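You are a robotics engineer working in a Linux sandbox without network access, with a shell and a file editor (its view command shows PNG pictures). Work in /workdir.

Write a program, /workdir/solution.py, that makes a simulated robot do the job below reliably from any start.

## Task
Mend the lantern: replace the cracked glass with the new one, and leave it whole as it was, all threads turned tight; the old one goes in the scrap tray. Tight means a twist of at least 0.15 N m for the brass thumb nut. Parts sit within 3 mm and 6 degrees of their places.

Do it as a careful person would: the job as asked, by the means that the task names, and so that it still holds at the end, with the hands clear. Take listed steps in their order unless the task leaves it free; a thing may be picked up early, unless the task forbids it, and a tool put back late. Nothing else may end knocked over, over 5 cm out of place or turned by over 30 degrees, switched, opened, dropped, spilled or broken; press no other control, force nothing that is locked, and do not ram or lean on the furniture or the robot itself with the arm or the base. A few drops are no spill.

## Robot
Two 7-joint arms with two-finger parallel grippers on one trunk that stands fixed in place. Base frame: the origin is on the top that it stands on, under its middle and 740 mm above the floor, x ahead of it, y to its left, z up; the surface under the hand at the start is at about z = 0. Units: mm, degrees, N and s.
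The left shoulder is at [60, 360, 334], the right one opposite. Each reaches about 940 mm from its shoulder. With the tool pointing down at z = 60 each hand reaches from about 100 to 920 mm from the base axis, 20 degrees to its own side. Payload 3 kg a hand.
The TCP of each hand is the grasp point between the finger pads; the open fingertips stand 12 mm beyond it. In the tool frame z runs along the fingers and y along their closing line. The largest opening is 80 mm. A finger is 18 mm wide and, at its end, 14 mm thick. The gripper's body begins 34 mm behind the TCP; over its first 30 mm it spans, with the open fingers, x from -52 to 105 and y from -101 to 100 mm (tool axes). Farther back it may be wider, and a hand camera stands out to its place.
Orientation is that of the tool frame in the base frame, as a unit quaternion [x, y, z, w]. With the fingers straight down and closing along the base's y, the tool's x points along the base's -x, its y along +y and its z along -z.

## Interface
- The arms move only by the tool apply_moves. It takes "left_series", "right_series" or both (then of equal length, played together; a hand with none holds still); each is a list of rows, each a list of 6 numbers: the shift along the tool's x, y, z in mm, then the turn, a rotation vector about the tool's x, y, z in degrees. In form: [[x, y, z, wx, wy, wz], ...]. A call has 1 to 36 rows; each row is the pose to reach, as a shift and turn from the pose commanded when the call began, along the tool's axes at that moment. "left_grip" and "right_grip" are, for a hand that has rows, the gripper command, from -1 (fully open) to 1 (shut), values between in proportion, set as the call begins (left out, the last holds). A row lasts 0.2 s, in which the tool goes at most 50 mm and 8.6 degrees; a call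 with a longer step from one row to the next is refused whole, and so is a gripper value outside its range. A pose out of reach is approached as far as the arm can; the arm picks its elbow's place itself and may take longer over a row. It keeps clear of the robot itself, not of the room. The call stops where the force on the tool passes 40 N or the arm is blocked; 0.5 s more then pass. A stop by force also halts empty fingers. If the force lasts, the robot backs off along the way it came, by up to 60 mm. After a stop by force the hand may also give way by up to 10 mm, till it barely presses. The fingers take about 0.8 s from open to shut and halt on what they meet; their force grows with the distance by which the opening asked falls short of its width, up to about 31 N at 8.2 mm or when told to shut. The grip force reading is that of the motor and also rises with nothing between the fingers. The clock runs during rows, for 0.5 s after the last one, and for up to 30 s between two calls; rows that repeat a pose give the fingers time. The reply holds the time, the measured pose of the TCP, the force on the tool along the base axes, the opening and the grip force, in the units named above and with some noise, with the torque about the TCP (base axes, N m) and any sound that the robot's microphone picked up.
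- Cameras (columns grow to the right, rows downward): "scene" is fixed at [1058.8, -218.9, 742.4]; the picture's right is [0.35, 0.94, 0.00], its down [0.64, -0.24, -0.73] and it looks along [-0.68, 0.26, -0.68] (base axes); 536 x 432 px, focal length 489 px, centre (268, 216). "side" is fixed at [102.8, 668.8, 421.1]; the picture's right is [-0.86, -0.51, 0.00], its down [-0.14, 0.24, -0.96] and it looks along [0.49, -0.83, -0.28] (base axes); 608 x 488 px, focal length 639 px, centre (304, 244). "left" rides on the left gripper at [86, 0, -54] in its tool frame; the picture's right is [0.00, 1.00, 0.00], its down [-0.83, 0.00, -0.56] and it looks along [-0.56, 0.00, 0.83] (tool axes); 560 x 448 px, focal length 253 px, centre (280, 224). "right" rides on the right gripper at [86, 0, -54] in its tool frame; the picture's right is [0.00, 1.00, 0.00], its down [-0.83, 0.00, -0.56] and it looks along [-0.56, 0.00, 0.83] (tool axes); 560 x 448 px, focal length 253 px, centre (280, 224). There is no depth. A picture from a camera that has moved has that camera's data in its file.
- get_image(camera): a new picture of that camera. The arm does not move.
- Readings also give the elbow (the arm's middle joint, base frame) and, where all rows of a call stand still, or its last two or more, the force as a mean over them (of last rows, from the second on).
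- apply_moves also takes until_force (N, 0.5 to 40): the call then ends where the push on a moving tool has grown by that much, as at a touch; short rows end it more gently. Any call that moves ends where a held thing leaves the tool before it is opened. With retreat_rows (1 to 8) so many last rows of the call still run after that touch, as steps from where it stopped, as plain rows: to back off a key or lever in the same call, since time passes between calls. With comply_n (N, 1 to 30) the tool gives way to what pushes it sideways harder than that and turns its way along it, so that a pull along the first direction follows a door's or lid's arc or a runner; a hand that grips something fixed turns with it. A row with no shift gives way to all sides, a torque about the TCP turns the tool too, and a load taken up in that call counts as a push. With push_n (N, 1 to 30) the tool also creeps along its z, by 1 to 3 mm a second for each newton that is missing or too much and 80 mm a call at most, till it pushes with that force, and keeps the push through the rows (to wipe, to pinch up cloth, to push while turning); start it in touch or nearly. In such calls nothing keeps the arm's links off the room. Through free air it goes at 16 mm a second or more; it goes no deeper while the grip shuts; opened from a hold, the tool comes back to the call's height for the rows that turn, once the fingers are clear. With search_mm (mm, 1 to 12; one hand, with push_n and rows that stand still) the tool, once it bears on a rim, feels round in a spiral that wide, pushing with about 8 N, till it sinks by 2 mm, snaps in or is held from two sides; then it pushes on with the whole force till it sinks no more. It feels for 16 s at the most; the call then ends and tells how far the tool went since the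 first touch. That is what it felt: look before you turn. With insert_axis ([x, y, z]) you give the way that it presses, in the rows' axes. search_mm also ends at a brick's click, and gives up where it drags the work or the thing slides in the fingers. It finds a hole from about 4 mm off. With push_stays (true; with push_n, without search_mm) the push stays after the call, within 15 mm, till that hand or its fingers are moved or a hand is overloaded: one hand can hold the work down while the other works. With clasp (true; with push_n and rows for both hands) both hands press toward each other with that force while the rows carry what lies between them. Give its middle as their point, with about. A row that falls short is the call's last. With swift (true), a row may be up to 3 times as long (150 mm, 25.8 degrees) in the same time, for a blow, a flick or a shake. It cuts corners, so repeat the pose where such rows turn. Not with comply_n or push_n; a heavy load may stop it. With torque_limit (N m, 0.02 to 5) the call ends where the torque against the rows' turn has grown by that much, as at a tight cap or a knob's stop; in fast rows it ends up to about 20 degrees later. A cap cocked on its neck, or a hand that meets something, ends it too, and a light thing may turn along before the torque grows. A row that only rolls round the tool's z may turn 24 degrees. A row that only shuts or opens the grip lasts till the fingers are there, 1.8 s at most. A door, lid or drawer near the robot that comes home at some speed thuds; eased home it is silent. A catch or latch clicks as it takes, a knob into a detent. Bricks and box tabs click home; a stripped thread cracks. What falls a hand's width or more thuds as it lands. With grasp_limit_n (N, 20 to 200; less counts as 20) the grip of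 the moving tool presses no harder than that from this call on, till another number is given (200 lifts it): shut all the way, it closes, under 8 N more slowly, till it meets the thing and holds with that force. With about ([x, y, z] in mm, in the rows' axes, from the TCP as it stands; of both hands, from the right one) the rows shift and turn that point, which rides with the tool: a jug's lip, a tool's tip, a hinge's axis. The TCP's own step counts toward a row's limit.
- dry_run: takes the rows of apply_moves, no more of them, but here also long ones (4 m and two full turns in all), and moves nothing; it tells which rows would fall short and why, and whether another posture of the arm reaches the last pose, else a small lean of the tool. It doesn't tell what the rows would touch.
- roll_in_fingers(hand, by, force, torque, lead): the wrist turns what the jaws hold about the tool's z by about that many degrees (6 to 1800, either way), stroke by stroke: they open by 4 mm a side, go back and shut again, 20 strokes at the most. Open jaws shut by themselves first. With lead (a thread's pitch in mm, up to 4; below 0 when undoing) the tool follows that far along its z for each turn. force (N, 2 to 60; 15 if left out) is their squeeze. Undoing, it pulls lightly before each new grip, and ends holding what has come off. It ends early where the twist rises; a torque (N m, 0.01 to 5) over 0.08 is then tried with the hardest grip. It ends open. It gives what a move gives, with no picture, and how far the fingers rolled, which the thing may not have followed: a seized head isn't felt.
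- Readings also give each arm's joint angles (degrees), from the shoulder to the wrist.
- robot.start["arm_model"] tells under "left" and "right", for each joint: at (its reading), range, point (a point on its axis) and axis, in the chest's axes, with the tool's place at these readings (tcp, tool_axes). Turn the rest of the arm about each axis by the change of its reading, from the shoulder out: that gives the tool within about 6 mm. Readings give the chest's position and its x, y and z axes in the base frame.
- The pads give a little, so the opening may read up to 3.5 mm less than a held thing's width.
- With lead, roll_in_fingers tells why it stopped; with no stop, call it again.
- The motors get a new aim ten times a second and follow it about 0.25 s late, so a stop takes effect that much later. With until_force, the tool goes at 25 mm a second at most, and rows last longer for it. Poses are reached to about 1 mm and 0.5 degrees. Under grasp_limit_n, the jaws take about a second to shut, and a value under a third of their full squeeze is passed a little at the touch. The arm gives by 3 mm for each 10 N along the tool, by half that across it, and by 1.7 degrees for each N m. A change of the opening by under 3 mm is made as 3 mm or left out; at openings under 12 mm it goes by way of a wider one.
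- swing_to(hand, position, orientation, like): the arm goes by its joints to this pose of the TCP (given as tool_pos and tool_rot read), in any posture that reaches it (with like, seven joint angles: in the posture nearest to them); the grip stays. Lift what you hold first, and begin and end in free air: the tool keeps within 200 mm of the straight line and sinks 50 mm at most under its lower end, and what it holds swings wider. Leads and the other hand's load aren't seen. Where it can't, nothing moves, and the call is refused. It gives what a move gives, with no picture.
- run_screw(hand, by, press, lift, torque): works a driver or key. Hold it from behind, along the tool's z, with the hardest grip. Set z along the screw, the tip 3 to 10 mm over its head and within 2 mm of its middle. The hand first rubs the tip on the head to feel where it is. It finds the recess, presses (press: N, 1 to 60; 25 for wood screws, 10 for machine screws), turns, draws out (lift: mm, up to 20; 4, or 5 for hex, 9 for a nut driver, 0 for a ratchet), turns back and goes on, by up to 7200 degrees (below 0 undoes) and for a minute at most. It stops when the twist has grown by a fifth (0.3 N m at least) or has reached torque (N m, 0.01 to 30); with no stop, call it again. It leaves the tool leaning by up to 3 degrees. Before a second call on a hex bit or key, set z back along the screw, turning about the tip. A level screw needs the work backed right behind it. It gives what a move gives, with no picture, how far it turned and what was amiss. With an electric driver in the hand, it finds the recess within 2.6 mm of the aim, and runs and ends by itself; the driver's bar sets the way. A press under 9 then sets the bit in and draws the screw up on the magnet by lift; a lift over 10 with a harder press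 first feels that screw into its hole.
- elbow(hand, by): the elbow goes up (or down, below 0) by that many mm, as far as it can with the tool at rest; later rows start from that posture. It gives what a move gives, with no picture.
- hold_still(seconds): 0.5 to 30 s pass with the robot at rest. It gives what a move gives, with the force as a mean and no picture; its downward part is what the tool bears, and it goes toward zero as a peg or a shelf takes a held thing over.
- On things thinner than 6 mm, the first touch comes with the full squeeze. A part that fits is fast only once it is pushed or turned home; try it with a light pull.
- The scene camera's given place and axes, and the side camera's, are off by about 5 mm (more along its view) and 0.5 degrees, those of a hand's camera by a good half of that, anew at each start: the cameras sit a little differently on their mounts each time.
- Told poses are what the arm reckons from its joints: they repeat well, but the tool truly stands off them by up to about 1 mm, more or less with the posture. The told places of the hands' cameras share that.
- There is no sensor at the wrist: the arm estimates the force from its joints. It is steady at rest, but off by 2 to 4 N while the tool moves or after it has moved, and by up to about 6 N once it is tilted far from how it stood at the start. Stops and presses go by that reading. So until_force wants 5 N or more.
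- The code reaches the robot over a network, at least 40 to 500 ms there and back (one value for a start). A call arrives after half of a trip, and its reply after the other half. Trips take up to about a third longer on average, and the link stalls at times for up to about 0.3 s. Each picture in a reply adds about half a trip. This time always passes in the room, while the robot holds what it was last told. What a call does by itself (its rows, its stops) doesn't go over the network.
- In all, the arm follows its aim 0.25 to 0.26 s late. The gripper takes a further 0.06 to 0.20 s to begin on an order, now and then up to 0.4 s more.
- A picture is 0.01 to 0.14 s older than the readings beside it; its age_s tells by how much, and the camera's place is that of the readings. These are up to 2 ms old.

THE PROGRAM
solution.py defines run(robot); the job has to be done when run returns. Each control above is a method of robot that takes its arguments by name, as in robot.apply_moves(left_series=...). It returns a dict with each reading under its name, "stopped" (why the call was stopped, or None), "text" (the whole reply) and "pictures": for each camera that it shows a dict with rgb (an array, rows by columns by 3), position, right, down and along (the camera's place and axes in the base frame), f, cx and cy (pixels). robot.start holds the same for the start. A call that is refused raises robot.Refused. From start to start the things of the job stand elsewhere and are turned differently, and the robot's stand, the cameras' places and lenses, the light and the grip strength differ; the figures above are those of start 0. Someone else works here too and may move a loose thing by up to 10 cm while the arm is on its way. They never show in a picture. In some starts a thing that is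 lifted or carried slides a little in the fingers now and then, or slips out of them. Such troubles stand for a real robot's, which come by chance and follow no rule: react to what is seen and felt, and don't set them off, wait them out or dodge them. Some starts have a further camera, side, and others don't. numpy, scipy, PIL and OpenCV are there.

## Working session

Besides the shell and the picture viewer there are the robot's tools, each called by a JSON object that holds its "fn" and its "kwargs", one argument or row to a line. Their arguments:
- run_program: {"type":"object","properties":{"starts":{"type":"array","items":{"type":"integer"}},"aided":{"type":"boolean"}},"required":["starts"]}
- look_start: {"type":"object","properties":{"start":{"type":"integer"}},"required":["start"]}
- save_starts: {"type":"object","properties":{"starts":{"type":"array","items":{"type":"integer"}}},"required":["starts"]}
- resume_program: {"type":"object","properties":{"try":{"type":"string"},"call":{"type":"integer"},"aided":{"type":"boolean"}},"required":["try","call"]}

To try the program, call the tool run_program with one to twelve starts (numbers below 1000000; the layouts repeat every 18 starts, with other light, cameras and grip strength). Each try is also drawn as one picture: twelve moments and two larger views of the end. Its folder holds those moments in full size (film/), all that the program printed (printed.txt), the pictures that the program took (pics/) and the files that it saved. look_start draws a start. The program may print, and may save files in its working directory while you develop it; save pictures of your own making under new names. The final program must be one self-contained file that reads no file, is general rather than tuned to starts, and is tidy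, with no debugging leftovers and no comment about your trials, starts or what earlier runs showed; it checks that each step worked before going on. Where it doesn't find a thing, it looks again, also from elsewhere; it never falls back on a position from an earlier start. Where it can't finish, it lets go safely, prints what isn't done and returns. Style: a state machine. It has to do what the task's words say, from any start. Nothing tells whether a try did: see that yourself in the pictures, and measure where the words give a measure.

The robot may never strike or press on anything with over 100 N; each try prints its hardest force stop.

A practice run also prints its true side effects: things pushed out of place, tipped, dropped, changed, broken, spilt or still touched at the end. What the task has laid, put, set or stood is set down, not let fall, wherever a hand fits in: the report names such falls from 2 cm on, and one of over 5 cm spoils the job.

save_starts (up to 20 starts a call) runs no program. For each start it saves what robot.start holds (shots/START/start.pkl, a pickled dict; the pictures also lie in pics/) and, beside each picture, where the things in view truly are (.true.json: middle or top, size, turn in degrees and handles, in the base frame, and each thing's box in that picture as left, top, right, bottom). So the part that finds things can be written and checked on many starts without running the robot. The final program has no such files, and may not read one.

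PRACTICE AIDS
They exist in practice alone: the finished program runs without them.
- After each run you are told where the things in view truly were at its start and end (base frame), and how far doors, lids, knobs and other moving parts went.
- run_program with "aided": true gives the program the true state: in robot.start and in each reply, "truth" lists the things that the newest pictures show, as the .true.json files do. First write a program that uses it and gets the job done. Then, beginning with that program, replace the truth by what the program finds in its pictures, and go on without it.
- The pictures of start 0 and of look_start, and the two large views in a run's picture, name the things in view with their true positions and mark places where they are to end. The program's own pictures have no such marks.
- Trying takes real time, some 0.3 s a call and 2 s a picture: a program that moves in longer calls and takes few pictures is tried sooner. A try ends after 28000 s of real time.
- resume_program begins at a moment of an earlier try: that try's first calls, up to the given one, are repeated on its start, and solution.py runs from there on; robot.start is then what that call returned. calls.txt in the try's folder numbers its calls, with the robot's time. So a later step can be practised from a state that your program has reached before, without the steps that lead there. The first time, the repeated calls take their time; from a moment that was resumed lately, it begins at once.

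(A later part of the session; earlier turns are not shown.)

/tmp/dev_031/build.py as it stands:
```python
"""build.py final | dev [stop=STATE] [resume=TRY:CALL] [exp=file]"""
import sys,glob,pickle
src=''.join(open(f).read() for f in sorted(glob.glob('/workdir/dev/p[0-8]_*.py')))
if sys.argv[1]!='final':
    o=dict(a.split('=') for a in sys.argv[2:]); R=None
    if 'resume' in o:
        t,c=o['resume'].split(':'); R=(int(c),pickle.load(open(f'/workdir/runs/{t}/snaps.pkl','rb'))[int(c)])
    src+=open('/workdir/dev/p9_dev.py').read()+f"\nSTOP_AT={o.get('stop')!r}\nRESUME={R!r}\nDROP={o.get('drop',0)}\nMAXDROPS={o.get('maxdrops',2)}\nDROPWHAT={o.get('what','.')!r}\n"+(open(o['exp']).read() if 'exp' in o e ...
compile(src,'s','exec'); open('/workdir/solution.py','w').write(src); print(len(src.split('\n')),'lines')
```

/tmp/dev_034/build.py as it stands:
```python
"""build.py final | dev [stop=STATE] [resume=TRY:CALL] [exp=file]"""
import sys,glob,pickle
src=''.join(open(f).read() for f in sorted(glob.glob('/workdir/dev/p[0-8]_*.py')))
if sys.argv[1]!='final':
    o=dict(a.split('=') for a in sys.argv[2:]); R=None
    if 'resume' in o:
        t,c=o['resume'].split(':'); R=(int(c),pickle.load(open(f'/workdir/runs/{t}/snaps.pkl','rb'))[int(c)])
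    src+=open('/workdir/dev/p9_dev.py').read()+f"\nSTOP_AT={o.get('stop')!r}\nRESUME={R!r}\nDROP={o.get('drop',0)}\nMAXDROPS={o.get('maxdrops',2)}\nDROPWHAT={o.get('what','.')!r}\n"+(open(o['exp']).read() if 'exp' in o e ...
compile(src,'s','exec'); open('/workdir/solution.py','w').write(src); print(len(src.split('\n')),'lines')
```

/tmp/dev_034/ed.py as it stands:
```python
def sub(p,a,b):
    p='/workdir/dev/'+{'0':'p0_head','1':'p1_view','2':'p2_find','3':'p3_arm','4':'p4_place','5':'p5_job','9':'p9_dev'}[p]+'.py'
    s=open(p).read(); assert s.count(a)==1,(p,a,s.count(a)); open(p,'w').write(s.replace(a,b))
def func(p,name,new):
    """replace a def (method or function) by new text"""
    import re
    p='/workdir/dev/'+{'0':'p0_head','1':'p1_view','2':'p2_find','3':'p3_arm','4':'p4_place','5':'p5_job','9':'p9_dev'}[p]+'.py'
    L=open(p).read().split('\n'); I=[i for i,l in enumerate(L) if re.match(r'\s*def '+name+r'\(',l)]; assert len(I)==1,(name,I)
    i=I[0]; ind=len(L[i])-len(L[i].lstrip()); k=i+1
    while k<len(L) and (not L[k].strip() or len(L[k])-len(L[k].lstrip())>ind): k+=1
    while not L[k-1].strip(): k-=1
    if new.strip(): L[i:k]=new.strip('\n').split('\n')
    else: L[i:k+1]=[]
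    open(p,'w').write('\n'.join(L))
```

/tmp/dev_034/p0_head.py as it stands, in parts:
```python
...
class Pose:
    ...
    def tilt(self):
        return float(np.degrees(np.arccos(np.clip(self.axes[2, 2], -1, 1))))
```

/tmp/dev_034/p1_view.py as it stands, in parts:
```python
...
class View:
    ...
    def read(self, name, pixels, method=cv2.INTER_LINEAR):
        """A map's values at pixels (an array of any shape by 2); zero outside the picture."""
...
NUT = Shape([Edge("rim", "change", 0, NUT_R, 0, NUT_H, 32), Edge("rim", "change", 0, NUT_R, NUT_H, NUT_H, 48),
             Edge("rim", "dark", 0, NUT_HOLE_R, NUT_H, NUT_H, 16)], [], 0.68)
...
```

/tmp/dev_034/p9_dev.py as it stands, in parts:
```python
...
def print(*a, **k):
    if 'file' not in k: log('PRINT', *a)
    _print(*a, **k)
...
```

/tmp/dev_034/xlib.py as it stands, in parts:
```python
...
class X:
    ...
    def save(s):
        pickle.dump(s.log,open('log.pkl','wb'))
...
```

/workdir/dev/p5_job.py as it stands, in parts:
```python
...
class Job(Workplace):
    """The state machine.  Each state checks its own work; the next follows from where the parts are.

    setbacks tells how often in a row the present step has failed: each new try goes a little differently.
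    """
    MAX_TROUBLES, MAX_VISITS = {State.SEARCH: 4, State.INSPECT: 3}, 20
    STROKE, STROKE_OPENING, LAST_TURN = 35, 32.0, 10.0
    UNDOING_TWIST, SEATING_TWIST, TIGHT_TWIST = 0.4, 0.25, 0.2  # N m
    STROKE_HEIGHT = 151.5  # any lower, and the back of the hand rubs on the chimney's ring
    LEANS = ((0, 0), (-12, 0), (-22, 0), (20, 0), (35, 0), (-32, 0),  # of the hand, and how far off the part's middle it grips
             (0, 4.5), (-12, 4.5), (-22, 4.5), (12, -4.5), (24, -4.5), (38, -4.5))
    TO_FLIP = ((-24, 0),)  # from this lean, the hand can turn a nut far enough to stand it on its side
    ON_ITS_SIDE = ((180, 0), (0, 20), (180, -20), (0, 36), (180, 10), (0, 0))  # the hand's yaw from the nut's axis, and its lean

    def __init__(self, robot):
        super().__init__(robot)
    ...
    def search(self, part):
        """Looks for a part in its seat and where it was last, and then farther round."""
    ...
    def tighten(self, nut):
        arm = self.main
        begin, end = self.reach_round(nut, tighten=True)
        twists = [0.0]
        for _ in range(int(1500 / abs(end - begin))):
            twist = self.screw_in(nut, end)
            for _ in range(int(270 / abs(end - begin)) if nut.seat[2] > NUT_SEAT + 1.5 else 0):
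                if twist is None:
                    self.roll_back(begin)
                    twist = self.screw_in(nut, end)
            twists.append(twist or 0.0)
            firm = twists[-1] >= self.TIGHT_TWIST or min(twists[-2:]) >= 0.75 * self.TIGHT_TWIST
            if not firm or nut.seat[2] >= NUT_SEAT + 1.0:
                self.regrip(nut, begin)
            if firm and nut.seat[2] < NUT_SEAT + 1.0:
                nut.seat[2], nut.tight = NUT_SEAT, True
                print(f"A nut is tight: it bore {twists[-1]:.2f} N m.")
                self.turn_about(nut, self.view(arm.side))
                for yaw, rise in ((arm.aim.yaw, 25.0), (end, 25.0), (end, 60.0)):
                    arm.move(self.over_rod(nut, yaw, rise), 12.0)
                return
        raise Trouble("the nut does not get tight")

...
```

```bash
cd /workdir; cat > /tmp/tw.py <<'E'
import re,sys
for run in sys.argv[1:]:
    print('==',run)
    L=open(f'runs/{run}/dev.txt').read().split('\n'); on=False; out=[]
    for l in L:
        if 'STATE' in l:
            on='TIGHTEN' in l
            if on: out.append('\n--')
        if not on: continue
        if 'torque_limit' in l and 'stopped' in l:
            m=re.search(r'y(-?[\d.]+) .*Tz(-?[\d.]+) w([\d.]+)',l); out.append(f'stop@{m[1]}(T{m[2]} w{m[3]})')
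        m=re.search(r'TWIST (.*)',l)
        if m: out.append(f'TW={m[1]}')
        if 'fit NUT' in l:
            z=re.search(r'\] \[ *\S+ +\S+ +([\d.]+) *\]',l); n=re.findall(r'nut \[[^\]]*?([\d.]+)\] y(-?[\d.]+)',l)
            out.append(f"\n z{z[1] if z else '?'} {[(a,b) for a,b in n if float(a)>100]}")
    print(' '.join(out))
E
python3 /tmp/tw.py 035_start412 031_start6 034_start247 | cut -c1-170
```

```text
== 035_start412

-- 
 z137.4 [('143.0', '95.0')] stop@-31.3(T-0.18 w23.9) TW=0.01 
 z136.8 [('143.0', '177.0')] 
 z135.7 [('142.0', '-120.0')] 
 z134.9 [('141.0', '-60.0')] 
 z134.1 [('140.0', '0.0')] 
 z133.4 [('139.0', '59.0')] 
 z132.5 [('138.0', '120.0')] 
 z132.2 [('138.0', '60.0')] 
 z132.2 [('138.0', '0.0')] 
 z131.7 [('138.0', '-60.0')] stop@-60.8(T-0.15 w23.5) TW=0.0 
 z131.9 [('138.0', '-113.0')] 
 z131.5 [('138.0', '-178.0')] 
 z131.7 [('137.0', '122.0')] stop@-48.7(T-0.46 w23.6) TW=0.19 
 z131.4 [('137.0', '80.0')] stop@-9.3(T-0.2 w23.6) TW=0.03 
 z131.7 [('137.0', '87.0')] stop@-12.3(T-0.12 w22.8) TW=0.18 
 z131.5 [('137.0', '90.0')] stop@-30.4(T-0.31 w22.2) TW=0.33 
-- 
 z137.2 [('143.0', '-57.0'), ('137.0', '76.0')] 
 z136.5 [('143.0', '34.0'), ('137.0', '76.0')] stop@-217.7(T-0.09 w24.0) TW=0.01 
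 z136.2 [('143.0', '-4.0'), ('137.0', '76.0')] 
 z135.7 [('142.0', '76.0'), ('137.0', '76.0')] 
 z135. [('141.0', '166.0'), ('137.0', '76.0')] stop@-209.0(T-0.06 w23.9) TW=0.01 
 z134.3 [('141.0', '2.0'), ('137.0', '77.0')] stop@-227.2(T-0.27 w23.4) TW=-0.02 
 z134.3 [('140.0', '-44.0'), ('137.0', '77.0')] 
 z133.6 [('140.0', '34.0'), ('137.0', '77.0')] 
 z132.8 [('139.0', '124.0'), ('137.0', '77.0')] 
 z132. [('138.0', '-146.0'), ('137.0', '77.0')] 
 z131.8 [('138.0', '143.0'), ('137.0', '78.0')] 
 z131.6 [('138.0', '79.0'), ('137.0', '77.0')] 
 z131.3 [('138.0', '9.0'), ('137.0', '78.0')] 
 z131.4 [('137.0', '-58.0'), ('137.0', '78.0')] stop@-228.6(T-0.43 w22.2) TW=0.37
== 031_start6

-- 
 z137.2 [('143.0', '88.0')] stop@-62.8(T-0.1 w23.9) TW=0.0 
 z136.7 [('143.0', '-145.0')] stop@-14.7(T-0.07 w23.9) TW=0.0 
 z136.3 [('142.0', '26.0')] stop@-54.4(T0.04 w23.8) TW=0.0 
 z135.9 [('142.0', '-28.0')] 
 z135.2 [('141.0', '27.0')] stop@-29.4(T0.05 w22.5) TW=0.16 
 z135. [('141.0', '-63.0')] stop@-26.0(T-0.09 w23.8) TW=0.03 
 z135. [('141.0', '-89.0')] stop@-50.1(T-0.13 w23.6) TW=0.19 
 z133.9 [('140.0', '37.0')] stop@-31.4(T0.01 w24.1) TW=0.0 
 z134. [('140.0', '6.0')] 
 z133.1 [('139.0', '72.0')] 
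 z132.5 [('139.0', '132.0')] 
 z132.3 [('138.0', '71.0')] 
 z132.2 [('138.0', '11.0')] 
 z132.1 [('138.0', '-48.0')] stop@-40.0(T0.03 w23.7) TW=-0.02 
 z131.8 [('138.0', '-88.0')] 
 z131.6 [('138.0', '-148.0')] 
 z131.5 [('138.0', '152.0')] 
 z131.2 [('137.0', '88.0')] stop@-26.8(T-0.24 w22.3) TW=0.2 
-- 
 z137.4 [('143.0', '1.0'), ('137.0', '77.0')] stop@-212.8(T-0.1 w23.9) TW=0.0 
 z136.9 [('143.0', '-170.0'), ('137.0', '77.0')] stop@-204.8(T-0.06 w22.5) TW=-0.01 
 z136.8 [('143.0', '168.0'), ('137.0', '77.0')] stop@-222.1(T0.04 w24.1) TW=0.01 
 z136.7 [('143.0', '129.0'), ('137.0', '78.0')] 
 z135.9 [('142.0', '-151.0'), ('137.0', '78.0')] 
 z135.1 [('141.0', '-61.0'), ('137.0', '78.0')] 
 z134.3 [('140.0', '29.0'), ('137.0', '78.0')] 
 z133.8 [('140.0', '119.0'), ('137.0', '78.0')] stop@-249.1(T-0.17 w22.5) TW=0.01 
 z133.6 [('139.0', '-12.0'), ('137.0', '78.0')] 
 z132.7 [('139.0', '72.0'), ('137.0', '79.0')] stop@-209.2(T-0.28 w22.9) TW=0.01 
 z132.2 [('138.0', '-159.0'), ('137.0', '79.0')] 
 z131.7 [('138.0', '130.0'), ('137.0', '79.0')] 
 z131.6 [('138.0', '60.0'), ('137.0', '79.0')] stop@-260.0(T-0.32 w22.3) TW=0.0 
 z131.3 [('137.0', '-12.0'), ('137.0', '79.0')] stop@-194.8(T-0.48 w23.7) TW=0.08 
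 z131.5 [('137.0', '-12.0'), ('137.0', '79.0')] stop@-215.9(T-0.33 w22.3) TW=0.49
== 034_start247

-- 
 z137. [('143.0', '-32.0')] stop@-41.2(T0.25 w24.3) TW=0.0 
 z137.1 [('143.0', '-139.0')] 
 z136.4 [('142.0', '-117.0')] stop@-25.1(T0.1 w22.5) TW=-0.01 
 z135.9 [('142.0', '-146.0')] stop@-73.0(T0.17 w22.5) TW=0.0 
 z135.2 [('141.0', '-51.0')] 
 z134.3 [('140.0', '-27.0')] 
 z133.3 [('139.0', '-6.0')] stop@-29.9(T0.01 w22.5) TW=0.0 
 z133.1 [('139.0', '-108.0')] stop@-64.3(T0.21 w22.5) TW=0.0 
 z132.9 [('139.0', '137.0')] 
 z131.7 [('138.0', '174.0')] 
 z131.6 [('138.0', '109.0')] 
 z131.4 [('138.0', '39.0')] stop@-73.3(T0.13 w23.7) TW=0.0 
 z131.1 [('137.0', '-26.0')] stop@-21.6(T-0.04 w22.5) TW=0.36 
-- 
 z137.4 [('143.0', '31.0'), ('137.0', '-47.0')] 
 z136.4 [('143.0', '124.0'), ('137.0', '-47.0')] 
 z135.9 [('142.0', '-146.0'), ('137.0', '-47.0')] stop@-207.4(T-0.01 w24.3) TW=0.01 
 z136. [('142.0', '-175.0'), ('137.0', '-46.0')] 
 z135.1 [('141.0', '-83.0'), ('137.0', '-46.0')] 
 z134.2 [('140.0', '7.0'), ('137.0', '-46.0')] stop@-239.1(T0.06 w22.5) TW=0.04 
 z133.7 [('140.0', '179.0'), ('137.0', '-46.0')] stop@-242.7(T0.19 w24.0) TW=-0.01 
 z133.2 [('139.0', '-24.0'), ('137.0', '-46.0')] stop@-233.2(T0.19 w24.0) TW=0.01 
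 z132.3 [('139.0', '70.0'), ('137.0', '-46.0')] 
 z132.1 [('138.0', '-1.0'), ('137.0', '-46.0')] 
 z132.1 [('138.0', '-71.0'), ('137.0', '-45.0')] 
 z131.9 [('138.0', '-147.0'), ('137.0', '-45.0')] 
 z131.7 [('138.0', '143.0'), ('137.0', '-45.0')] 
 z131.5 [('138.0', '78.0'), ('137.0', '-45.0')] 
 z131.5 [('137.0', '27.0'), ('137.0', '-45.0')] stop@-191.5(T0.08 w23.4) TW=0.16 
 z131. [('137.0', '24.0'), ('137.0', '-45.0')] stop@-191.4(T0.05 w23.4) TW=0.14 
 z131.4 [('137.0', '23.0'), ('137.0', '-45.0')] stop@-191.9(T0.24 w23.4) TW=0.15 
 z130.8 [('137.0', '23.0'), ('137.0', '-45.0')] stop@-190.4(T0.08 w23.4) TW=0.23
```

```bash
cd /workdir; python3 - <<'E'
import glob,re
import numpy as np
ev=[]
for f in sorted(glob.glob('runs/0[23]*/dev.txt')):
    L=open(f).read().split('\n'); z=None
    for i,l in enumerate(L):
        if 'fit NUT' in l:
            m=re.search(r'\] \[ *\S+ +\S+ +([\d.]+) *\]',l); z=float(m[1]) if m else z
        m=re.search(r'TWIST (-?[\d.]+)',l)
        if m and 'grip' in L[i-1] and 'torque_limit' in L[i-3]:
            p=[re.search(r'y(-?[\d.]+) tilt.*Tz(-?[\d.]+) w([\d.]+) g([\d.]+)',L[i-k]) for k in (3,2,1)]
            if not all(p): continue
            nxt=next((x for x in L[i+1:] if 'TWIST' in x or 'STATE' in x),'')
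            ev.append((f.split('/')[1],z,float(m[1]),float(p[1][2]),float(p[2][2]),round(float(p[2][1])-float(p[1][1]),1),float(p[1][3]),float(p[1][4]),'STATE' in nxt))
free=[e for e in ev if e[1]>132.6]
print(len(free),'free: before Tz pct',np.percentile([e[3] for e in free],[0,2,16,50,84,98,100]),'dyaw',np.percentile([e[5] for e in free],[0,2,16,50,84,98,100]))
print([e for e in free if abs(e[2])>0.06])
acc=[e for e in ev if e[8]]
print(len(acc),'acc: before Tz pct',np.percentile([e[3] for e in acc],[0,2,16,50,84,98,100]),'dyaw',np.percentile([e[5] for e in acc],[0,2,16,50,84,98,100]))
for e in ev:
    if e[1]<=132.6 and 0.08<e[2]<0.27: print(e)
E
```

```text
266 free: before Tz pct [-0.45  -0.27  -0.08   0.02   0.146  0.26   0.34 ] dyaw [-0.6  -0.37  0.    0.    0.    0.1   0.2 ]
[('024_start36', 134.6, 0.07, 0.13, 0.06, 0.0, 22.4, 41.3, False), ('024_start53', 133.9, -0.11, -0.07, 0.04, 0.0, 23.0, 39.0, False), ('028_start142', 134.9, 0.08, 0.06, -0.02, -0.4, 22.5, 32.6, False), ('031_start213', 134.5, -0.07, -0.13, -0.06, 0.0, 22.3, 33.0, False), ('031_start6', 135.2, 0.16, -0.07, -0.23, -0.3, 22.5, 35.3, False), ('031_start6', 135.0, 0.19, 0.13, -0.06, 0.0, 23.6, 34.7, False), ('035_start413', 134.9, -0.18, 0.05, 0.23, 0.0, 24.0, 26.0, False)]
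144 acc: before Tz pct [-0.17    0.0272  0.2288  0.37    0.51    0.7114  0.73  ] dyaw [-1.2 -1.2 -0.9 -0.6 -0.5  0.1  0.1]
('024_start36', 131.6, 0.25, 0.21, -0.04, -0.6, 23.8, 41.3, True)
('024_start42', 131.4, 0.24, 0.16, -0.08, -0.5, 23.2, 34.0, True)
('024_start48', 131.3, 0.21, -0.01, -0.22, -0.3, 22.4, 25.5, True)
('025_start58', 131.6, 0.24, 0.23, -0.01, -0.6, 22.5, 27.8, True)
('025_start62', 131.7, 0.22, 0.19, -0.03, -0.6, 23.8, 31.0, True)
('026_start64', 131.7, 0.16, 0.17, 0.01, 0.0, 23.7, 36.8, False)
('026_start97', 132.6, 0.25, 0.4, 0.15, -0.1, 23.6, 34.6, True)
('028_start140', 131.1, 0.16, 0.28, 0.12, -0.8, 23.0, 30.0, False)
('028_start140', 131.3, 0.19, 0.26, 0.07, -0.1, 23.9, 30.2, False)
('028_start140', 131.5, 0.17, 0.18, 0.01, -0.1, 23.9, 29.6, False)
('028_start140', 131.3, 0.18, 0.23, 0.05, -0.3, 23.9, 29.9, False)
('028_start140', 131.4, 0.1, 0.2, 0.1, -0.1, 23.9, 30.1, False)
('028_start140', 131.2, 0.12, 0.08, -0.04, -0.1, 23.7, 30.3, False)
('028_start140', 131.4, 0.14, 0.08, -0.06, -0.1, 23.7, 30.3, True)
('028_start140', 131.2, 0.25, 0.3, 0.05, -0.6, 23.9, 30.1, True)
('028_start147', 131.0, 0.21, 0.23, 0.02, -0.6, 23.7, 29.0, True)
('028_start151', 131.2, 0.17, -0.01, -0.18, -0.4, 23.6, 30.5, False)
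('028_start151', 131.0, 0.25, 0.22, -0.03, -0.1, 23.2, 31.1, True)
('028_start187', 131.6, 0.22, 0.35, 0.13, -0.6, 23.8, 29.6, True)
('030_start11', 131.3, 0.12, 0.08, -0.04, -0.5, 23.6, 41.1, False)
('030_start11', 131.7, 0.18, 0.15, -0.03, -0.5, 23.8, 40.6, False)
('030_start13', 131.7, 0.24, 0.2, -0.04, -0.6, 23.8, 43.1, True)
('030_start16', 131.6, 0.21, 0.1, -0.11, -0.1, 23.7, 36.9, True)
('030_start6', 131.6, 0.25, 0.4, 0.15, -0.7, 23.1, 35.2, True)
('031_start205', 131.4, 0.26, 0.19, -0.07, -0.6, 23.4, 33.5, True)
('031_start205', 131.3, 0.15, -0.03, -0.18, 0.0, 23.9, 32.6, False)
('031_start205', 131.3, 0.14, 0.21, 0.07, -0.2, 23.8, 33.2, False)
('031_start205', 131.8, 0.23, 0.41, 0.18, -0.2, 23.8, 33.7, True)
('031_start214', 131.5, 0.18, 0.23, 0.05, -0.5, 23.7, 34.9, False)
('031_start6', 131.2, 0.2, 0.2, 0.0, -0.5, 22.3, 35.2, True)
('031_start7', 131.4, 0.22, 0.25, 0.03, -0.6, 23.7, 40.7, True)
('034_start247', 131.5, 0.16, 0.29, 0.13, -0.3, 23.7, 28.5, False)
('034_start247', 131.0, 0.14, 0.22, 0.08, -0.3, 24.0, 28.0, False)
('034_start247', 131.4, 0.15, 0.24, 0.09, -0.2, 23.7, 27.9, False)
('034_start247', 130.8, 0.23, 0.29, 0.06, -0.6, 24.0, 28.6, True)
('034_start251', 131.3, 0.17, 0.04, -0.13, -0.2, 23.8, 32.0, False)
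('034_start251', 131.2, 0.23, 0.1, -0.13, -0.5, 23.8, 32.0, True)
('034_start256', 131.5, 0.24, 0.14, -0.1, -0.5, 23.6, 42.8, True)
('035_start411', 131.6, 0.09, 0.02, -0.07, -0.3, 23.7, 31.9, False)
('035_start411', 131.7, 0.2, 0.38, 0.18, -0.6, 23.9, 31.7, True)
('035_start412', 131.7, 0.19, 0.05, -0.14, -0.2, 23.8, 42.2, False)
('035_start412', 131.7, 0.18, -0.02, -0.2, -0.2, 22.2, 41.7, False)
('035_start413', 131.5, 0.22, 0.33, 0.11, -0.5, 23.8, 25.9, True)
('035_start413', 131.5, 0.2, 0.51, 0.31, 0.0, 24.0, 26.2, True)
```

```bash
cd /workdir; python3 - <<'E'
import sys; sys.path.insert(0,'dev')
from ed import *
sub('5',"STROKE, STROKE_OPENING, LAST_TURN = 35, 32.0, 10.0","STROKE, STROKE_OPENING, LAST_TURN = 35, 32.0, 13.0")
sub('5',"UNDOING_TWIST, SEATING_TWIST, TIGHT_TWIST = 0.4, 0.25, 0.2  # N m",
 "UNDOING_TWIST, SEATING_TWIST = 0.4, 0.25  # N m\n    TIGHT_ONCE, TIGHT_TWICE = 0.26, 0.17  # N m: a single reading of the twist must leave room for the joints' friction")
sub('5',"firm = twists[-1] >= self.TIGHT_TWIST or min(twists[-2:]) >= 0.75 * self.TIGHT_TWIST","firm = twists[-1] >= self.TIGHT_ONCE or min(twists[-2:]) >= self.TIGHT_TWICE")
E
python3 dev/build.py final; python3 dev/lint.py
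cat dev/p0_head.py
```

```text
2135 lines
unknown attrs ['support']
unused attrs []
long lines []
"""Mend the lantern: nuts off, roof off, old glass to the tray, new glass in, roof on, nuts tight.

Lengths are in mm and angles in degrees, in the base frame unless said otherwise.  The "yaw" of a
hand that points down is the direction in which its camera looks.
"""
import copy
import re
from collections import Counter, namedtuple
from contextlib import suppress
from enum import Enum
from itertools import product

import cv2
import numpy as np
from scipy import ndimage
from scipy.spatial.transform import Rotation

# The parts.  A part's own frame has its origin in the middle of its underside.
FOOT_R, FOOT_EDGE, FOOT_H = 70.8, 10.0, 18.0
SEAT_R, SEAT_TOP, CANDLE_R, CANDLE_TOP = 33.0, 26.0, 18.0, 76.0
ROD_OFFSET, ROD_R, COLLAR_R, COLLAR_TOP, THREAD_TOP, ROD_TOP = 55.0, 3.0, 7.8, 128.0, 137.0, 142.0
ROOF_R, ROOF_T, ROOF_HOLE_R, CHIMNEY_R, CHIMNEY_TOP, ROOF_H = 70.8, 3.0, 4.1, 14.0, 47.0, 65.0
NUT_R, NUT_H, NUT_HOLE_R, COUNTERSINK_R = 12.6, 12.0, 3.1, 4.0
NUT_SEAT = COLLAR_TOP + ROOF_T
GLASS_R, GLASS_BORE_R, GLASS_H, GLASS_BANDS = 28.0, 24.3, 110.0, ((15.0, 20.0), (91.4, 96.4))
TRAY_SIZE, TRAY_FLOOR, TRAY_H = (150.0, 130.0), 4.0, 35.0
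LEAFLET_SIZE, RIB_OFFSET, RIB_BACK = (420.0, 148.0, 265.0), 126.0, 33.0
MAST = ((0.0, 0.0, 20.0), (-140.0, 0.0, 750.0), 45.0)

UP = np.array([0.0, 0.0, 1.0])


# ---------------------------------------------------------------------------------- geometry

def wrap(angle):
    return (angle + 180.0) % 360.0 - 180.0


def heading(angle):
    """Level unit vector(s) at the given angle(s)."""
    a = np.radians(angle)
    return np.stack([np.cos(a), np.sin(a), np.zeros_like(a)], -1)


def bearing(vector):
    return np.degrees(np.arctan2(vector[..., 1], vector[..., 0]))


def length(vector):
    return np.linalg.norm(vector, axis=-1)


def unit(vector):
    return vector / np.maximum(length(vector), 1e-9)[..., None]


def dot(first, second):
    return (first * second).sum(-1, keepdims=True)


def at_height(point, z):
    return np.array([point[0], point[1], z], float)


def turn(rotation_vector):
    return Rotation.from_rotvec(rotation_vector, degrees=True).as_matrix()


def ring(radius, z, count, centre=(0.0, 0.0)):
    return at_height(centre, z) + radius * heading(np.arange(count) * 360.0 / count)


def grid(centre, reach, step):
    """Points of a level square grid about a centre."""
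    ticks = np.arange(-reach, reach + step / 2, step)
    x, y = np.meshgrid(ticks + centre[0], ticks + centre[1], indexing="ij")
    return np.stack([x.ravel(), y.ravel(), np.zeros(x.size)], -1)


class Pose:
    """A place and an orientation."""

    def __init__(self, place, axes=None):
        self.place = np.array(place, float)
        self.axes = np.eye(3) if axes is None else np.array(axes, float)

    @staticmethod
    def upright(place, yaw=0.0):
        return Pose(place, turn(yaw * UP))

    @staticmethod
    def tipped(place, axis):
        """The pose whose z is tipped over onto an axis."""
        return Pose(place, turn(np.degrees(np.arccos(np.clip(axis[2], -1, 1))) * unit(np.cross(UP, axis))))

    @staticmethod
    def downward(place, yaw, lean=0.0):
        """The pose of a hand that points down.  A lean over 0 raises its camera."""
        return Pose(place, turn(yaw * UP) @ np.diag([-1.0, 1.0, -1.0]) @ turn((0, lean, 0)))

    def __call__(self, points):
        return np.asarray(points) @ self.axes.T + self.place

    def __mul__(self, other):
        return Pose(self(other.place), self.axes @ other.axes)

    def inverse(self):
        return Pose(-self.place @ self.axes, self.axes.T)

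    def shifted(self, by):
        return Pose(self.place + by, self.axes)

    def raised(self, by):
        return self.shifted(by * UP)

    def backed(self, by):
        return self.shifted(-by * self.axes[:, 2])

    def turned(self, rotation_vector):
        """Turned about its own axes."""
        return Pose(self.place, self.axes @ turn(rotation_vector))

    @property
    def yaw(self):
        return float(bearing(self.axes[:, 1]) - 90.0)

    @property
    def tilt(self):
        return float(np.degrees(np.arccos(np.clip(self.axes[2, 2], -1, 1))))
```

{"fn": "run_program", "kwargs": {
  "starts": [264,265,266,267,268,269,259,270,271,272,273,274],
  "aided": false
}}

```text
start 264: the program ran to its end; ended at 1370 s after 1002 calls; force stops 0; side effects: none; picture: runs/036_start264/film.png
truly, at the start (base frame, mm): glass middle [396.0, 155.0, 55.0], turned -115.0 degrees; lantern roof middle [389.0, -35.0, 161.0], turned 135.0 degrees; brass thumb nut middle [428.0, -74.0, 137.0], turned 135.0 degrees; brass thumb nut middle [350.0, 3.0, 137.0], turned 135.0 degrees; cracked glass middle [389.0, -35.0, 73.0], turned 135.0 degrees; lantern scrap top [603.0, -77.0, 4.0], turned 125.0 degrees; lantern foot middle [389.0, -35.0, 71.0], turned 135.0 degrees; scrap tray middle [603.0, -77.0, 18.0], turned 125.0 degrees
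truly, at the end (base frame, mm): glass middle [382.0, -41.0, 73.0], turned -31.0 degrees; lantern roof middle [382.0, -41.0, 161.0], turned 130.0 degrees; brass thumb nut middle [417.0, -83.0, 137.0], turned -121.0 degrees; brass thumb nut middle [347.0, 1.0, 137.0], turned 140.0 degrees; cracked glass middle [600.0, -87.0, 59.0], turned 41.0 degrees; lantern scrap top [603.0, -77.0, 4.0], turned 125.0 degrees; leaflet middle [210.0, -202.0, 133.0], turned 147.0 degrees; lantern foot middle [382.0, -41.0, 71.0], turned 130.0 degrees
A nut is tight: it bore 0.42 N m.
A nut is tight: it bore 0.33 N m.
The lantern is mended, and the cracked glass is in the tray.

start 265: the program ran to its end; ended at 1079 s after 808 calls; force stops 0; side effects: none; picture: runs/036_start265/film.png
truly, at the start (base frame, mm): glass middle [343.0, 17.0, 55.0], turned -150.0 degrees; lantern roof middle [460.0, -106.0, 161.0], turned 135.0 degrees; brass thumb nut middle [498.0, -145.0, 137.0], turned 135.0 degrees; brass thumb nut middle [421.0, -67.0, 137.0], turned 135.0 degrees; cracked glass middle [460.0, -106.0, 73.0], turned 135.0 degrees; lantern scrap top [611.0, -290.0, 4.0], turned 106.0 degrees; leaflet middle [323.0, -333.0, 133.0], turned 133.0 degrees; lantern foot middle [460.0, -106.0, 71.0], turned 135.0 degrees; scrap tray middle [611.0, -290.0, 18.0], turned 106.0 degrees
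truly, at the end (base frame, mm): glass middle [462.0, -103.0, 73.0], turned -67.0 degrees; lantern roof middle [462.0, -103.0, 161.0], turned 137.0 degrees; brass thumb nut middle [503.0, -141.0, 137.0], turned -43.0 degrees; brass thumb nut middle [422.0, -66.0, 137.0], turned -135.0 degrees; cracked glass middle [603.0, -291.0, 59.0], turned 22.0 degrees; lantern scrap top [611.0, -290.0, 4.0], turned 106.0 degrees; leaflet middle [323.0, -333.0, 133.0], turned 133.0 degrees; lantern foot middle [462.0, -103.0, 71.0], turned 137.0 degrees
A nut is tight: it bore 0.36 N m.
A nut is tight: it bore 0.45 N m.
The lantern is mended, and the cracked glass is in the tray.

start 266: the program ran to its end; ended at 1492 s after 991 calls; force stops 0; side effects: none; picture: runs/036_start266/film.png
truly, at the start (base frame, mm): glass middle [319.0, 72.0, 55.0], turned 102.0 degrees; lantern roof middle [389.0, -35.0, 161.0], turned 135.0 degrees; brass thumb nut middle [428.0, -74.0, 137.0], turned 135.0 degrees; brass thumb nut middle [350.0, 4.0, 137.0], turned 135.0 degrees; cracked glass middle [389.0, -35.0, 73.0], turned 135.0 degrees; lantern scrap top [635.0, -96.0, 4.0], turned 128.0 degrees; leaflet middle [240.0, -212.0, 133.0], turned 146.0 degrees; scrap tray middle [635.0, -96.0, 18.0], turned 128.0 degrees; lantern foot middle [389.0, -35.0, 71.0], turned 135.0 degrees
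truly, at the end (base frame, mm): glass middle [383.0, -43.0, 73.0], turned -174.0 degrees; lantern roof middle [384.0, -42.0, 161.0], turned 135.0 degrees; brass thumb nut middle [421.0, -82.0, 137.0], turned 165.0 degrees; brass thumb nut middle [345.0, -3.0, 137.0], turned -23.0 degrees; cracked glass middle [642.0, -97.0, 59.0], turned 111.0 degrees; lantern scrap top [635.0, -96.0, 4.0], turned 128.0 degrees; leaflet middle [240.0, -212.0, 133.0], turned 146.0 degrees; lantern foot middle [383.0, -43.0, 71.0], turned 134.0 degrees
A nut is tight: it bore 0.41 N m.
SET_NUT: the nut left the fingers
A nut is tight: it bore 0.35 N m.
The lantern is mended, and the cracked glass is in the tray.

start 267: the program ran to its end; ended at 1190 s after 882 calls; force stops 0; side effects: none; picture: runs/036_start267/film.png
truly, at the start (base frame, mm): glass middle [445.0, 69.0, 55.0], turned -163.0 degrees; lantern roof middle [460.0, -106.0, 161.0], turned 135.0 degrees; brass thumb nut middle [498.0, -145.0, 137.0], turned 135.0 degrees; brass thumb nut middle [421.0, -67.0, 137.0], turned 135.0 degrees; cracked glass middle [460.0, -106.0, 73.0], turned 135.0 degrees; lantern scrap top [628.0, -291.0, 4.0], turned 147.0 degrees; leaflet middle [369.0, -372.0, 133.0], turned 126.0 degrees; scrap tray middle [628.0, -291.0, 18.0], turned 147.0 degrees; lantern foot middle [460.0, -106.0, 71.0], turned 135.0 degrees
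truly, at the end (base frame, mm): glass middle [456.0, -112.0, 73.0], turned -63.0 degrees; lantern roof middle [457.0, -111.0, 161.0], turned 139.0 degrees; brass thumb nut middle [498.0, -147.0, 137.0], turned -76.0 degrees; brass thumb nut middle [415.0, -75.0, 137.0], turned -47.0 degrees; cracked glass middle [619.0, -294.0, 59.0], turned 9.0 degrees; lantern scrap top [628.0, -291.0, 4.0], turned 147.0 degrees; leaflet middle [369.0, -372.0, 133.0], turned 126.0 degrees; lantern foot middle [457.0, -111.0, 71.0], turned 139.0 degrees
A nut is tight: it bore 0.41 N m.
SET_NUT: the nut does not go into its place
A nut is tight: it bore 0.46 N m.
The lantern is mended, and the cracked glass is in the tray.

start 268: the program ran to its end; ended at 1257 s after 838 calls; force stops 0; side effects: none; picture: runs/036_start268/film.png
truly, at the start (base frame, mm): glass middle [363.0, 68.0, 55.0], turned -171.0 degrees; lantern roof middle [460.0, -35.0, 161.0], turned 135.0 degrees; brass thumb nut middle [498.0, -74.0, 137.0], turned 135.0 degrees; brass thumb nut middle [421.0, 3.0, 137.0], turned 135.0 degrees; cracked glass middle [460.0, -35.0, 73.0], turned 135.0 degrees; lantern scrap top [611.0, -198.0, 4.0], turned 164.0 degrees; scrap tray middle [611.0, -198.0, 18.0], turned 164.0 degrees; lantern foot middle [460.0, -35.0, 71.0], turned 135.0 degrees
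truly, at the end (base frame, mm): glass middle [459.0, -39.0, 73.0], turned -103.0 degrees; lantern roof middle [460.0, -39.0, 161.0], turned 136.0 degrees; brass thumb nut middle [500.0, -77.0, 137.0], turned -71.0 degrees; brass thumb nut middle [420.0, -1.0, 137.0], turned -72.0 degrees; cracked glass middle [606.0, -201.0, 59.0], turned 19.0 degrees; lantern scrap top [611.0, -198.0, 4.0], turned 164.0 degrees; lantern foot middle [460.0, -39.0, 71.0], turned 136.0 degrees
A nut is tight: it bore 0.37 N m.
A nut is tight: it bore 0.36 N m.
The lantern is mended, and the cracked glass is in the tray.

start 269: the program ran to its end; ended at 1222 s after 948 calls; force stops 0; side effects: none; picture: runs/036_start269/film.png
truly, at the start (base frame, mm): glass middle [194.0, 44.0, 55.0], turned 175.0 degrees; lantern roof middle [318.0, -35.0, 161.0], turned 135.0 degrees; brass thumb nut middle [357.0, -74.0, 137.0], turned 135.0 degrees; brass thumb nut middle [279.0, 3.0, 137.0], turned 135.0 degrees; cracked glass middle [318.0, -35.0, 73.0], turned 135.0 degrees; lantern scrap top [451.0, -173.0, 4.0], turned 154.0 degrees; scrap tray middle [451.0, -173.0, 18.0], turned 154.0 degrees; leaflet middle [234.0, -270.0, 133.0], turned 136.0 degrees; lantern foot middle [318.0, -35.0, 71.0], turned 135.0 degrees
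truly, at the end (base frame, mm): glass middle [312.0, -43.0, 73.0], turned -135.0 degrees; lantern roof middle [312.0, -43.0, 161.0], turned 135.0 degrees; brass thumb nut middle [351.0, -82.0, 137.0], turned -159.0 degrees; brass thumb nut middle [273.0, -4.0, 137.0], turned 44.0 degrees; cracked glass middle [451.0, -178.0, 59.0], turned 86.0 degrees; lantern scrap top [451.0, -173.0, 4.0], turned 154.0 degrees; leaflet middle [234.0, -270.0, 133.0], turned 136.0 degrees; scrap tray middle [451.0, -173.0, 18.0], turned 154.0 degrees
A nut is tight: it bore 0.20 N m.
A nut is tight: it bore 0.41 N m.
The lantern is mended, and the cracked glass is in the tray.

start 259: the program ran to its end; ended at 1461 s after 1357 calls; force stops 0; side effects: none; picture: runs/036_start259/film.png
truly, at the start (base frame, mm): glass middle [23.0, 198.0, 55.0], turned -44.0 degrees; lantern roof middle [247.0, 318.0, 161.0], turned -135.0 degrees; brass thumb nut middle [286.0, 357.0, 137.0], turned -135.0 degrees; brass thumb nut middle [209.0, 279.0, 137.0], turned -135.0 degrees; cracked glass middle [247.0, 318.0, 73.0], turned -135.0 degrees; lantern scrap top [337.0, 510.0, 4.0], turned -150.0 degrees; scrap tray middle [337.0, 510.0, 18.0], turned -150.0 degrees; leaflet middle [470.0, 137.0, 133.0], turned -149.0 degrees; lantern foot middle [247.0, 318.0, 71.0], turned -135.0 degrees
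truly, at the end (base frame, mm): glass middle [253.0, 312.0, 73.0], turned -91.0 degrees; lantern roof middle [252.0, 312.0, 161.0], turned -136.0 degrees; brass thumb nut middle [292.0, 351.0, 137.0], turned 15.0 degrees; brass thumb nut middle [214.0, 274.0, 137.0], turned -165.0 degrees; cracked glass middle [341.0, 519.0, 59.0], turned -120.0 degrees; lantern scrap top [337.0, 510.0, 4.0], turned -150.0 degrees; leaflet middle [470.0, 137.0, 133.0], turned -149.0 degrees; scrap tray middle [337.0, 510.0, 18.0], turned -150.0 degrees
A nut is tight: it bore 0.30 N m.
A nut is tight: it bore 0.41 N m.
The lantern is mended, and the cracked glass is in the tray.

start 270: the program ran to its end; ended at 1504 s after 910 calls; force stops 0; side effects: none; picture: runs/036_start270/film.png
truly, at the start (base frame, mm): glass middle [233.0, 79.0, 55.0], turned 7.0 degrees; lantern roof middle [389.0, -35.0, 161.0], turned 135.0 degrees; brass thumb nut middle [428.0, -74.0, 137.0], turned 135.0 degrees; brass thumb nut middle [350.0, 4.0, 137.0], turned 135.0 degrees; cracked glass middle [389.0, -35.0, 73.0], turned 135.0 degrees; lantern scrap top [620.0, -150.0, 4.0], turned 154.0 degrees; leaflet middle [225.0, -255.0, 133.0], turned 126.0 degrees; scrap tray middle [620.0, -150.0, 18.0], turned 154.0 degrees; lantern foot middle [389.0, -35.0, 71.0], turned 135.0 degrees
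truly, at the end (base frame, mm): glass middle [387.0, -37.0, 73.0], turned 79.0 degrees; lantern roof middle [386.0, -38.0, 161.0], turned 130.0 degrees; brass thumb nut middle [422.0, -80.0, 137.0], turned 147.0 degrees; brass thumb nut middle [350.0, 4.0, 137.0], turned 169.0 degrees; cracked glass middle [611.0, -154.0, 59.0], turned 22.0 degrees; lantern scrap top [620.0, -150.0, 4.0], turned 154.0 degrees; leaflet middle [225.0, -255.0, 133.0], turned 126.0 degrees
A nut is tight: it bore 0.47 N m.
PICK_UP: the nut has moved
A nut is tight: it bore 0.51 N m.
The lantern is mended, and the cracked glass is in the tray.

start 271: the program ran to its end; ended at 1351 s after 838 calls; force stops 0; side effects: none; picture: runs/036_start271/film.png
truly, at the start (base frame, mm): glass middle [400.0, 156.0, 55.0], turned -89.0 degrees; lantern roof middle [460.0, -35.0, 161.0], turned 135.0 degrees; brass thumb nut middle [498.0, -74.0, 137.0], turned 135.0 degrees; brass thumb nut middle [421.0, 3.0, 137.0], turned 135.0 degrees; cracked glass middle [460.0, -35.0, 73.0], turned 135.0 degrees; lantern scrap top [539.0, -205.0, 4.0], turned 38.0 degrees; scrap tray middle [539.0, -205.0, 18.0], turned 38.0 degrees; lantern foot middle [460.0, -35.0, 71.0], turned 135.0 degrees
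truly, at the end (base frame, mm): glass middle [460.0, -33.0, 73.0], turned 19.0 degrees; lantern roof middle [460.0, -34.0, 161.0], turned 131.0 degrees; brass thumb nut middle [496.0, -75.0, 137.0], turned -167.0 degrees; brass thumb nut middle [424.0, 8.0, 137.0], turned 54.0 degrees; cracked glass middle [540.0, -209.0, 59.0], turned 20.0 degrees; lantern scrap top [539.0, -205.0, 4.0], turned 38.0 degrees; scrap tray middle [539.0, -205.0, 18.0], turned 38.0 degrees
A nut is tight: it bore 0.36 N m.
A nut is tight: it bore 0.39 N m.
The lantern is mended, and the cracked glass is in the tray.

start 272: the program ran to its end; ended at 1273 s after 844 calls; force stops 0; side effects: none; picture: runs/036_start272/film.png
truly, at the start (base frame, mm): glass middle [354.0, 132.0, 55.0], turned 0.0 degrees; lantern roof middle [460.0, -35.0, 161.0], turned 135.0 degrees; brass thumb nut middle [499.0, -74.0, 137.0], turned 135.0 degrees; brass thumb nut middle [421.0, 4.0, 137.0], turned 135.0 degrees; cracked glass middle [460.0, -35.0, 73.0], turned 135.0 degrees; lantern scrap top [639.0, -162.0, 4.0], turned 156.0 degrees; scrap tray middle [639.0, -162.0, 18.0], turned 156.0 degrees; leaflet middle [250.0, -149.0, 133.0], turned 143.0 degrees
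truly, at the end (base frame, mm): glass middle [458.0, -41.0, 73.0], turned 113.0 degrees; lantern roof middle [458.0, -41.0, 161.0], turned 138.0 degrees; brass thumb nut middle [498.0, -78.0, 137.0], turned -68.0 degrees; brass thumb nut middle [416.0, -4.0, 137.0], turned -81.0 degrees; cracked glass middle [634.0, -157.0, 59.0], turned 21.0 degrees; lantern scrap top [639.0, -162.0, 4.0], turned 156.0 degrees; lantern foot middle [457.0, -41.0, 71.0], turned 138.0 degrees
A nut is tight: it bore 0.31 N m.
A nut is tight: it bore 0.35 N m.
The lantern is mended, and the cracked glass is in the tray.

start 273: the program ran to its end; ended at 1428 s after 850 calls; force stops 0; side effects: none; picture: runs/036_start273/film.png
truly, at the start (base frame, mm): glass middle [507.0, 138.0, 55.0], turned 4.0 degrees; lantern roof middle [495.0, -71.0, 161.0], turned 135.0 degrees; brass thumb nut middle [534.0, -110.0, 137.0], turned 135.0 degrees; brass thumb nut middle [456.0, -32.0, 137.0], turned 135.0 degrees; cracked glass middle [495.0, -71.0, 73.0], turned 135.0 degrees; lantern scrap top [712.0, -218.0, 4.0], turned 155.0 degrees; leaflet middle [279.0, -258.0, 133.0], turned 135.0 degrees; lantern foot middle [495.0, -71.0, 71.0], turned 135.0 degrees
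truly, at the end (base frame, mm): glass middle [496.0, -72.0, 73.0], turned 82.0 degrees; lantern roof middle [496.0, -72.0, 161.0], turned 128.0 degrees; brass thumb nut middle [530.0, -115.0, 137.0], turned 171.0 degrees; brass thumb nut middle [461.0, -29.0, 137.0], turned 62.0 degrees; cracked glass middle [719.0, -224.0, 59.0], turned 50.0 degrees; lantern scrap top [712.0, -218.0, 4.0], turned 155.0 degrees
A nut is tight: it bore 0.51 N m.
A nut is tight: it bore 0.42 N m.
The lantern is mended, and the cracked glass is in the tray.

start 274: the program ran to its end; ended at 1262 s after 814 calls; force stops 0; side effects: none; picture: runs/036_start274/film.png
truly, at the start (base frame, mm): glass middle [306.0, 69.0, 55.0], turned 52.0 degrees; lantern roof middle [495.0, -71.0, 161.0], turned 135.0 degrees; brass thumb nut middle [534.0, -110.0, 137.0], turned 135.0 degrees; brass thumb nut middle [456.0, -32.0, 137.0], turned 135.0 degrees; cracked glass middle [495.0, -71.0, 73.0], turned 135.0 degrees; lantern scrap top [680.0, -188.0, 4.0], turned 132.0 degrees; scrap tray middle [680.0, -188.0, 18.0], turned 132.0 degrees; leaflet middle [330.0, -237.0, 133.0], turned 128.0 degrees; lantern foot middle [495.0, -71.0, 71.0], turned 135.0 degrees
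truly, at the end (base frame, mm): glass middle [496.0, -68.0, 73.0], turned 160.0 degrees; lantern roof middle [496.0, -69.0, 161.0], turned 134.0 degrees; brass thumb nut middle [535.0, -109.0, 137.0], turned -151.0 degrees; brass thumb nut middle [458.0, -30.0, 137.0], turned -112.0 degrees; cracked glass middle [680.0, -197.0, 59.0], turned 19.0 degrees; lantern scrap top [680.0, -188.0, 4.0], turned 132.0 degrees; leaflet middle [330.0, -237.0, 133.0], turned 128.0 degrees; lantern foot middle [496.0, -69.0, 71.0], turned 134.0 degrees
A nut is tight: it bore 0.43 N m.
A nut is tight: it bore 0.32 N m.
The lantern is mended, and the cracked glass is in the tray.
```

View /workdir/runs/036_start266/film.png

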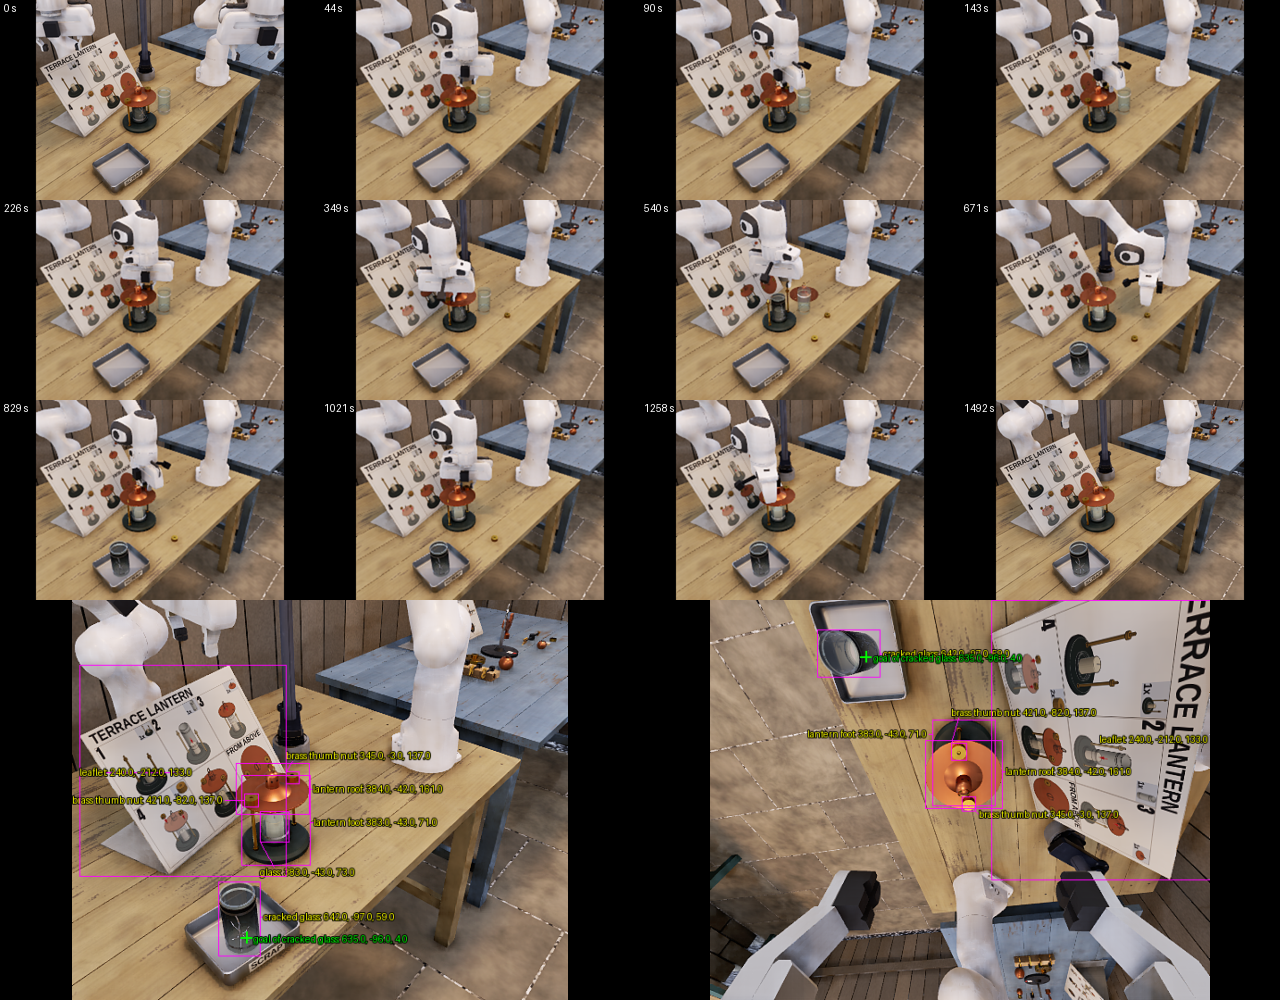

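```bash
cd /workdir; ls runs/036_start269 runs/036_start269/film; head -5 runs/036_start269/calls.txt | cut -c1-250; grep -n -i "torque" runs/036_start269/calls.txt | tail -3 | cut -c1-250
```

```text
runs/036_start269:
calls.txt
film
film.png
pics
printed.txt
solution.py

runs/036_start269/film:
00_0s.png
01_42s.png
02_75s.png
03_123s.png
04_194s.png
05_302s.png
06_416s.png
07_588s.png
08_725s.png
09_893s.png
10_1045s.png
11_1222s.png
1 0.1 s get_image
2 0.2 s get_image
3 0.3 s get_image
4 0.4 s get_image
5 0.8 s dry_run
```

```bash
cd /workdir; python3 - <<'E'
import glob
from PIL import Image, ImageDraw
fs=[sorted(glob.glob(d+'/film/*.png'))[-1] for d in sorted(glob.glob('runs/036_start*'))]
W,H=400,322
M=Image.new('RGB',(4*W,3*H))
for i,f in enumerate(fs):
    im=Image.open(f).convert('RGB').resize((W,H),Image.LANCZOS); ImageDraw.Draw(im).text((4,4),f.split('/')[1],fill=(255,255,0)); M.paste(im,(i%4*W,i//4*H))
M.save('/tmp/ends036.png')
E
cmp solution.py runs/036_start269/solution.py && echo same; grep -n -i -E "truth|open\(|pickle|debug|todo|trial|start [0-9]|run [0-9]|layout|import time|sleep" solution.py; grep -n "print(" solution.py; grep -n "#" solution.py | grep -v -- "-----" | cut -c1-190
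```

```text
same
1189:                print(f"PARK: {trouble}")
1566:                print(f"{step[0].name}: {trouble}")
1571:        print("The lantern is mended, and the cracked glass is in the tray.")
2068:                print(f"A nut is tight: it bore {twists[-1]:.2f} N m.")
2111:                print(f"RECOVER: {trouble}")
2128:                print(f"GIVE UP: {trouble}")
2130:        print("Not done: " + ("; ".join(left) or "the last look at the lantern") + ".")
18:# The parts.  A part's own frame has its origin in the middle of its underside.
134:# Mixes of red, green and blue that are high on a material and low on what lies round it.
280:# An edge belongs to an upright cylinder: its outline round both ends ("rim") or its two sides
281:# ("wall"), with the channel higher inside; or a stripe of any colour round its wall ("band") or on
282:# its top ("lip").  A solid hides what lies behind it.  A shape is taken as seen when, in each
283:# channel, the share of the edges in sight that match is enough; its last edge must be in sight.
549:# A loose part is found by a cylinder, its body.  score(view, middles, axes) tells how well guesses at the
550:# body's middle and axis fit a view, and how much of each is in sight.  tilts are those to try, 0 first.
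692:# What stands in the room: a rectangle widened by a radius.  Its top rises from front to back; it is so deep under that.
738:# The hand as discs in the tool's frame: body, back, camera and wrist.
1492:    UNDOING_TWIST, SEATING_TWIST = 0.4, 0.25  # N m
1493:    TIGHT_ONCE, TIGHT_TWICE = 0.26, 0.17  # N m: a single reading of the twist must leave room for the joints' friction
1494:    STROKE_HEIGHT = 151.5  # any lower, and the back of the hand rubs on the chimney's ring
1495:    LEANS = ((0, 0), (-12, 0), (-22, 0), (20, 0), (35, 0), (-32, 0),  # of the hand, and how far off the part's middle it grips
1497:    TO_FLIP = ((-24, 0),)  # from this lean, the hand can turn a nut far enough to stand it on its side
1498:    ON_ITS_SIDE = ((180, 0), (0, 20), (180, -20), (0, 36), (180, 10), (0, 0))  # the hand's yaw from the nut's axis, and its lean
2006:        if nut.seat[2] > THREAD_TOP - 2.0:  # one that has fallen back on may bind, till it has been turned in a little
```

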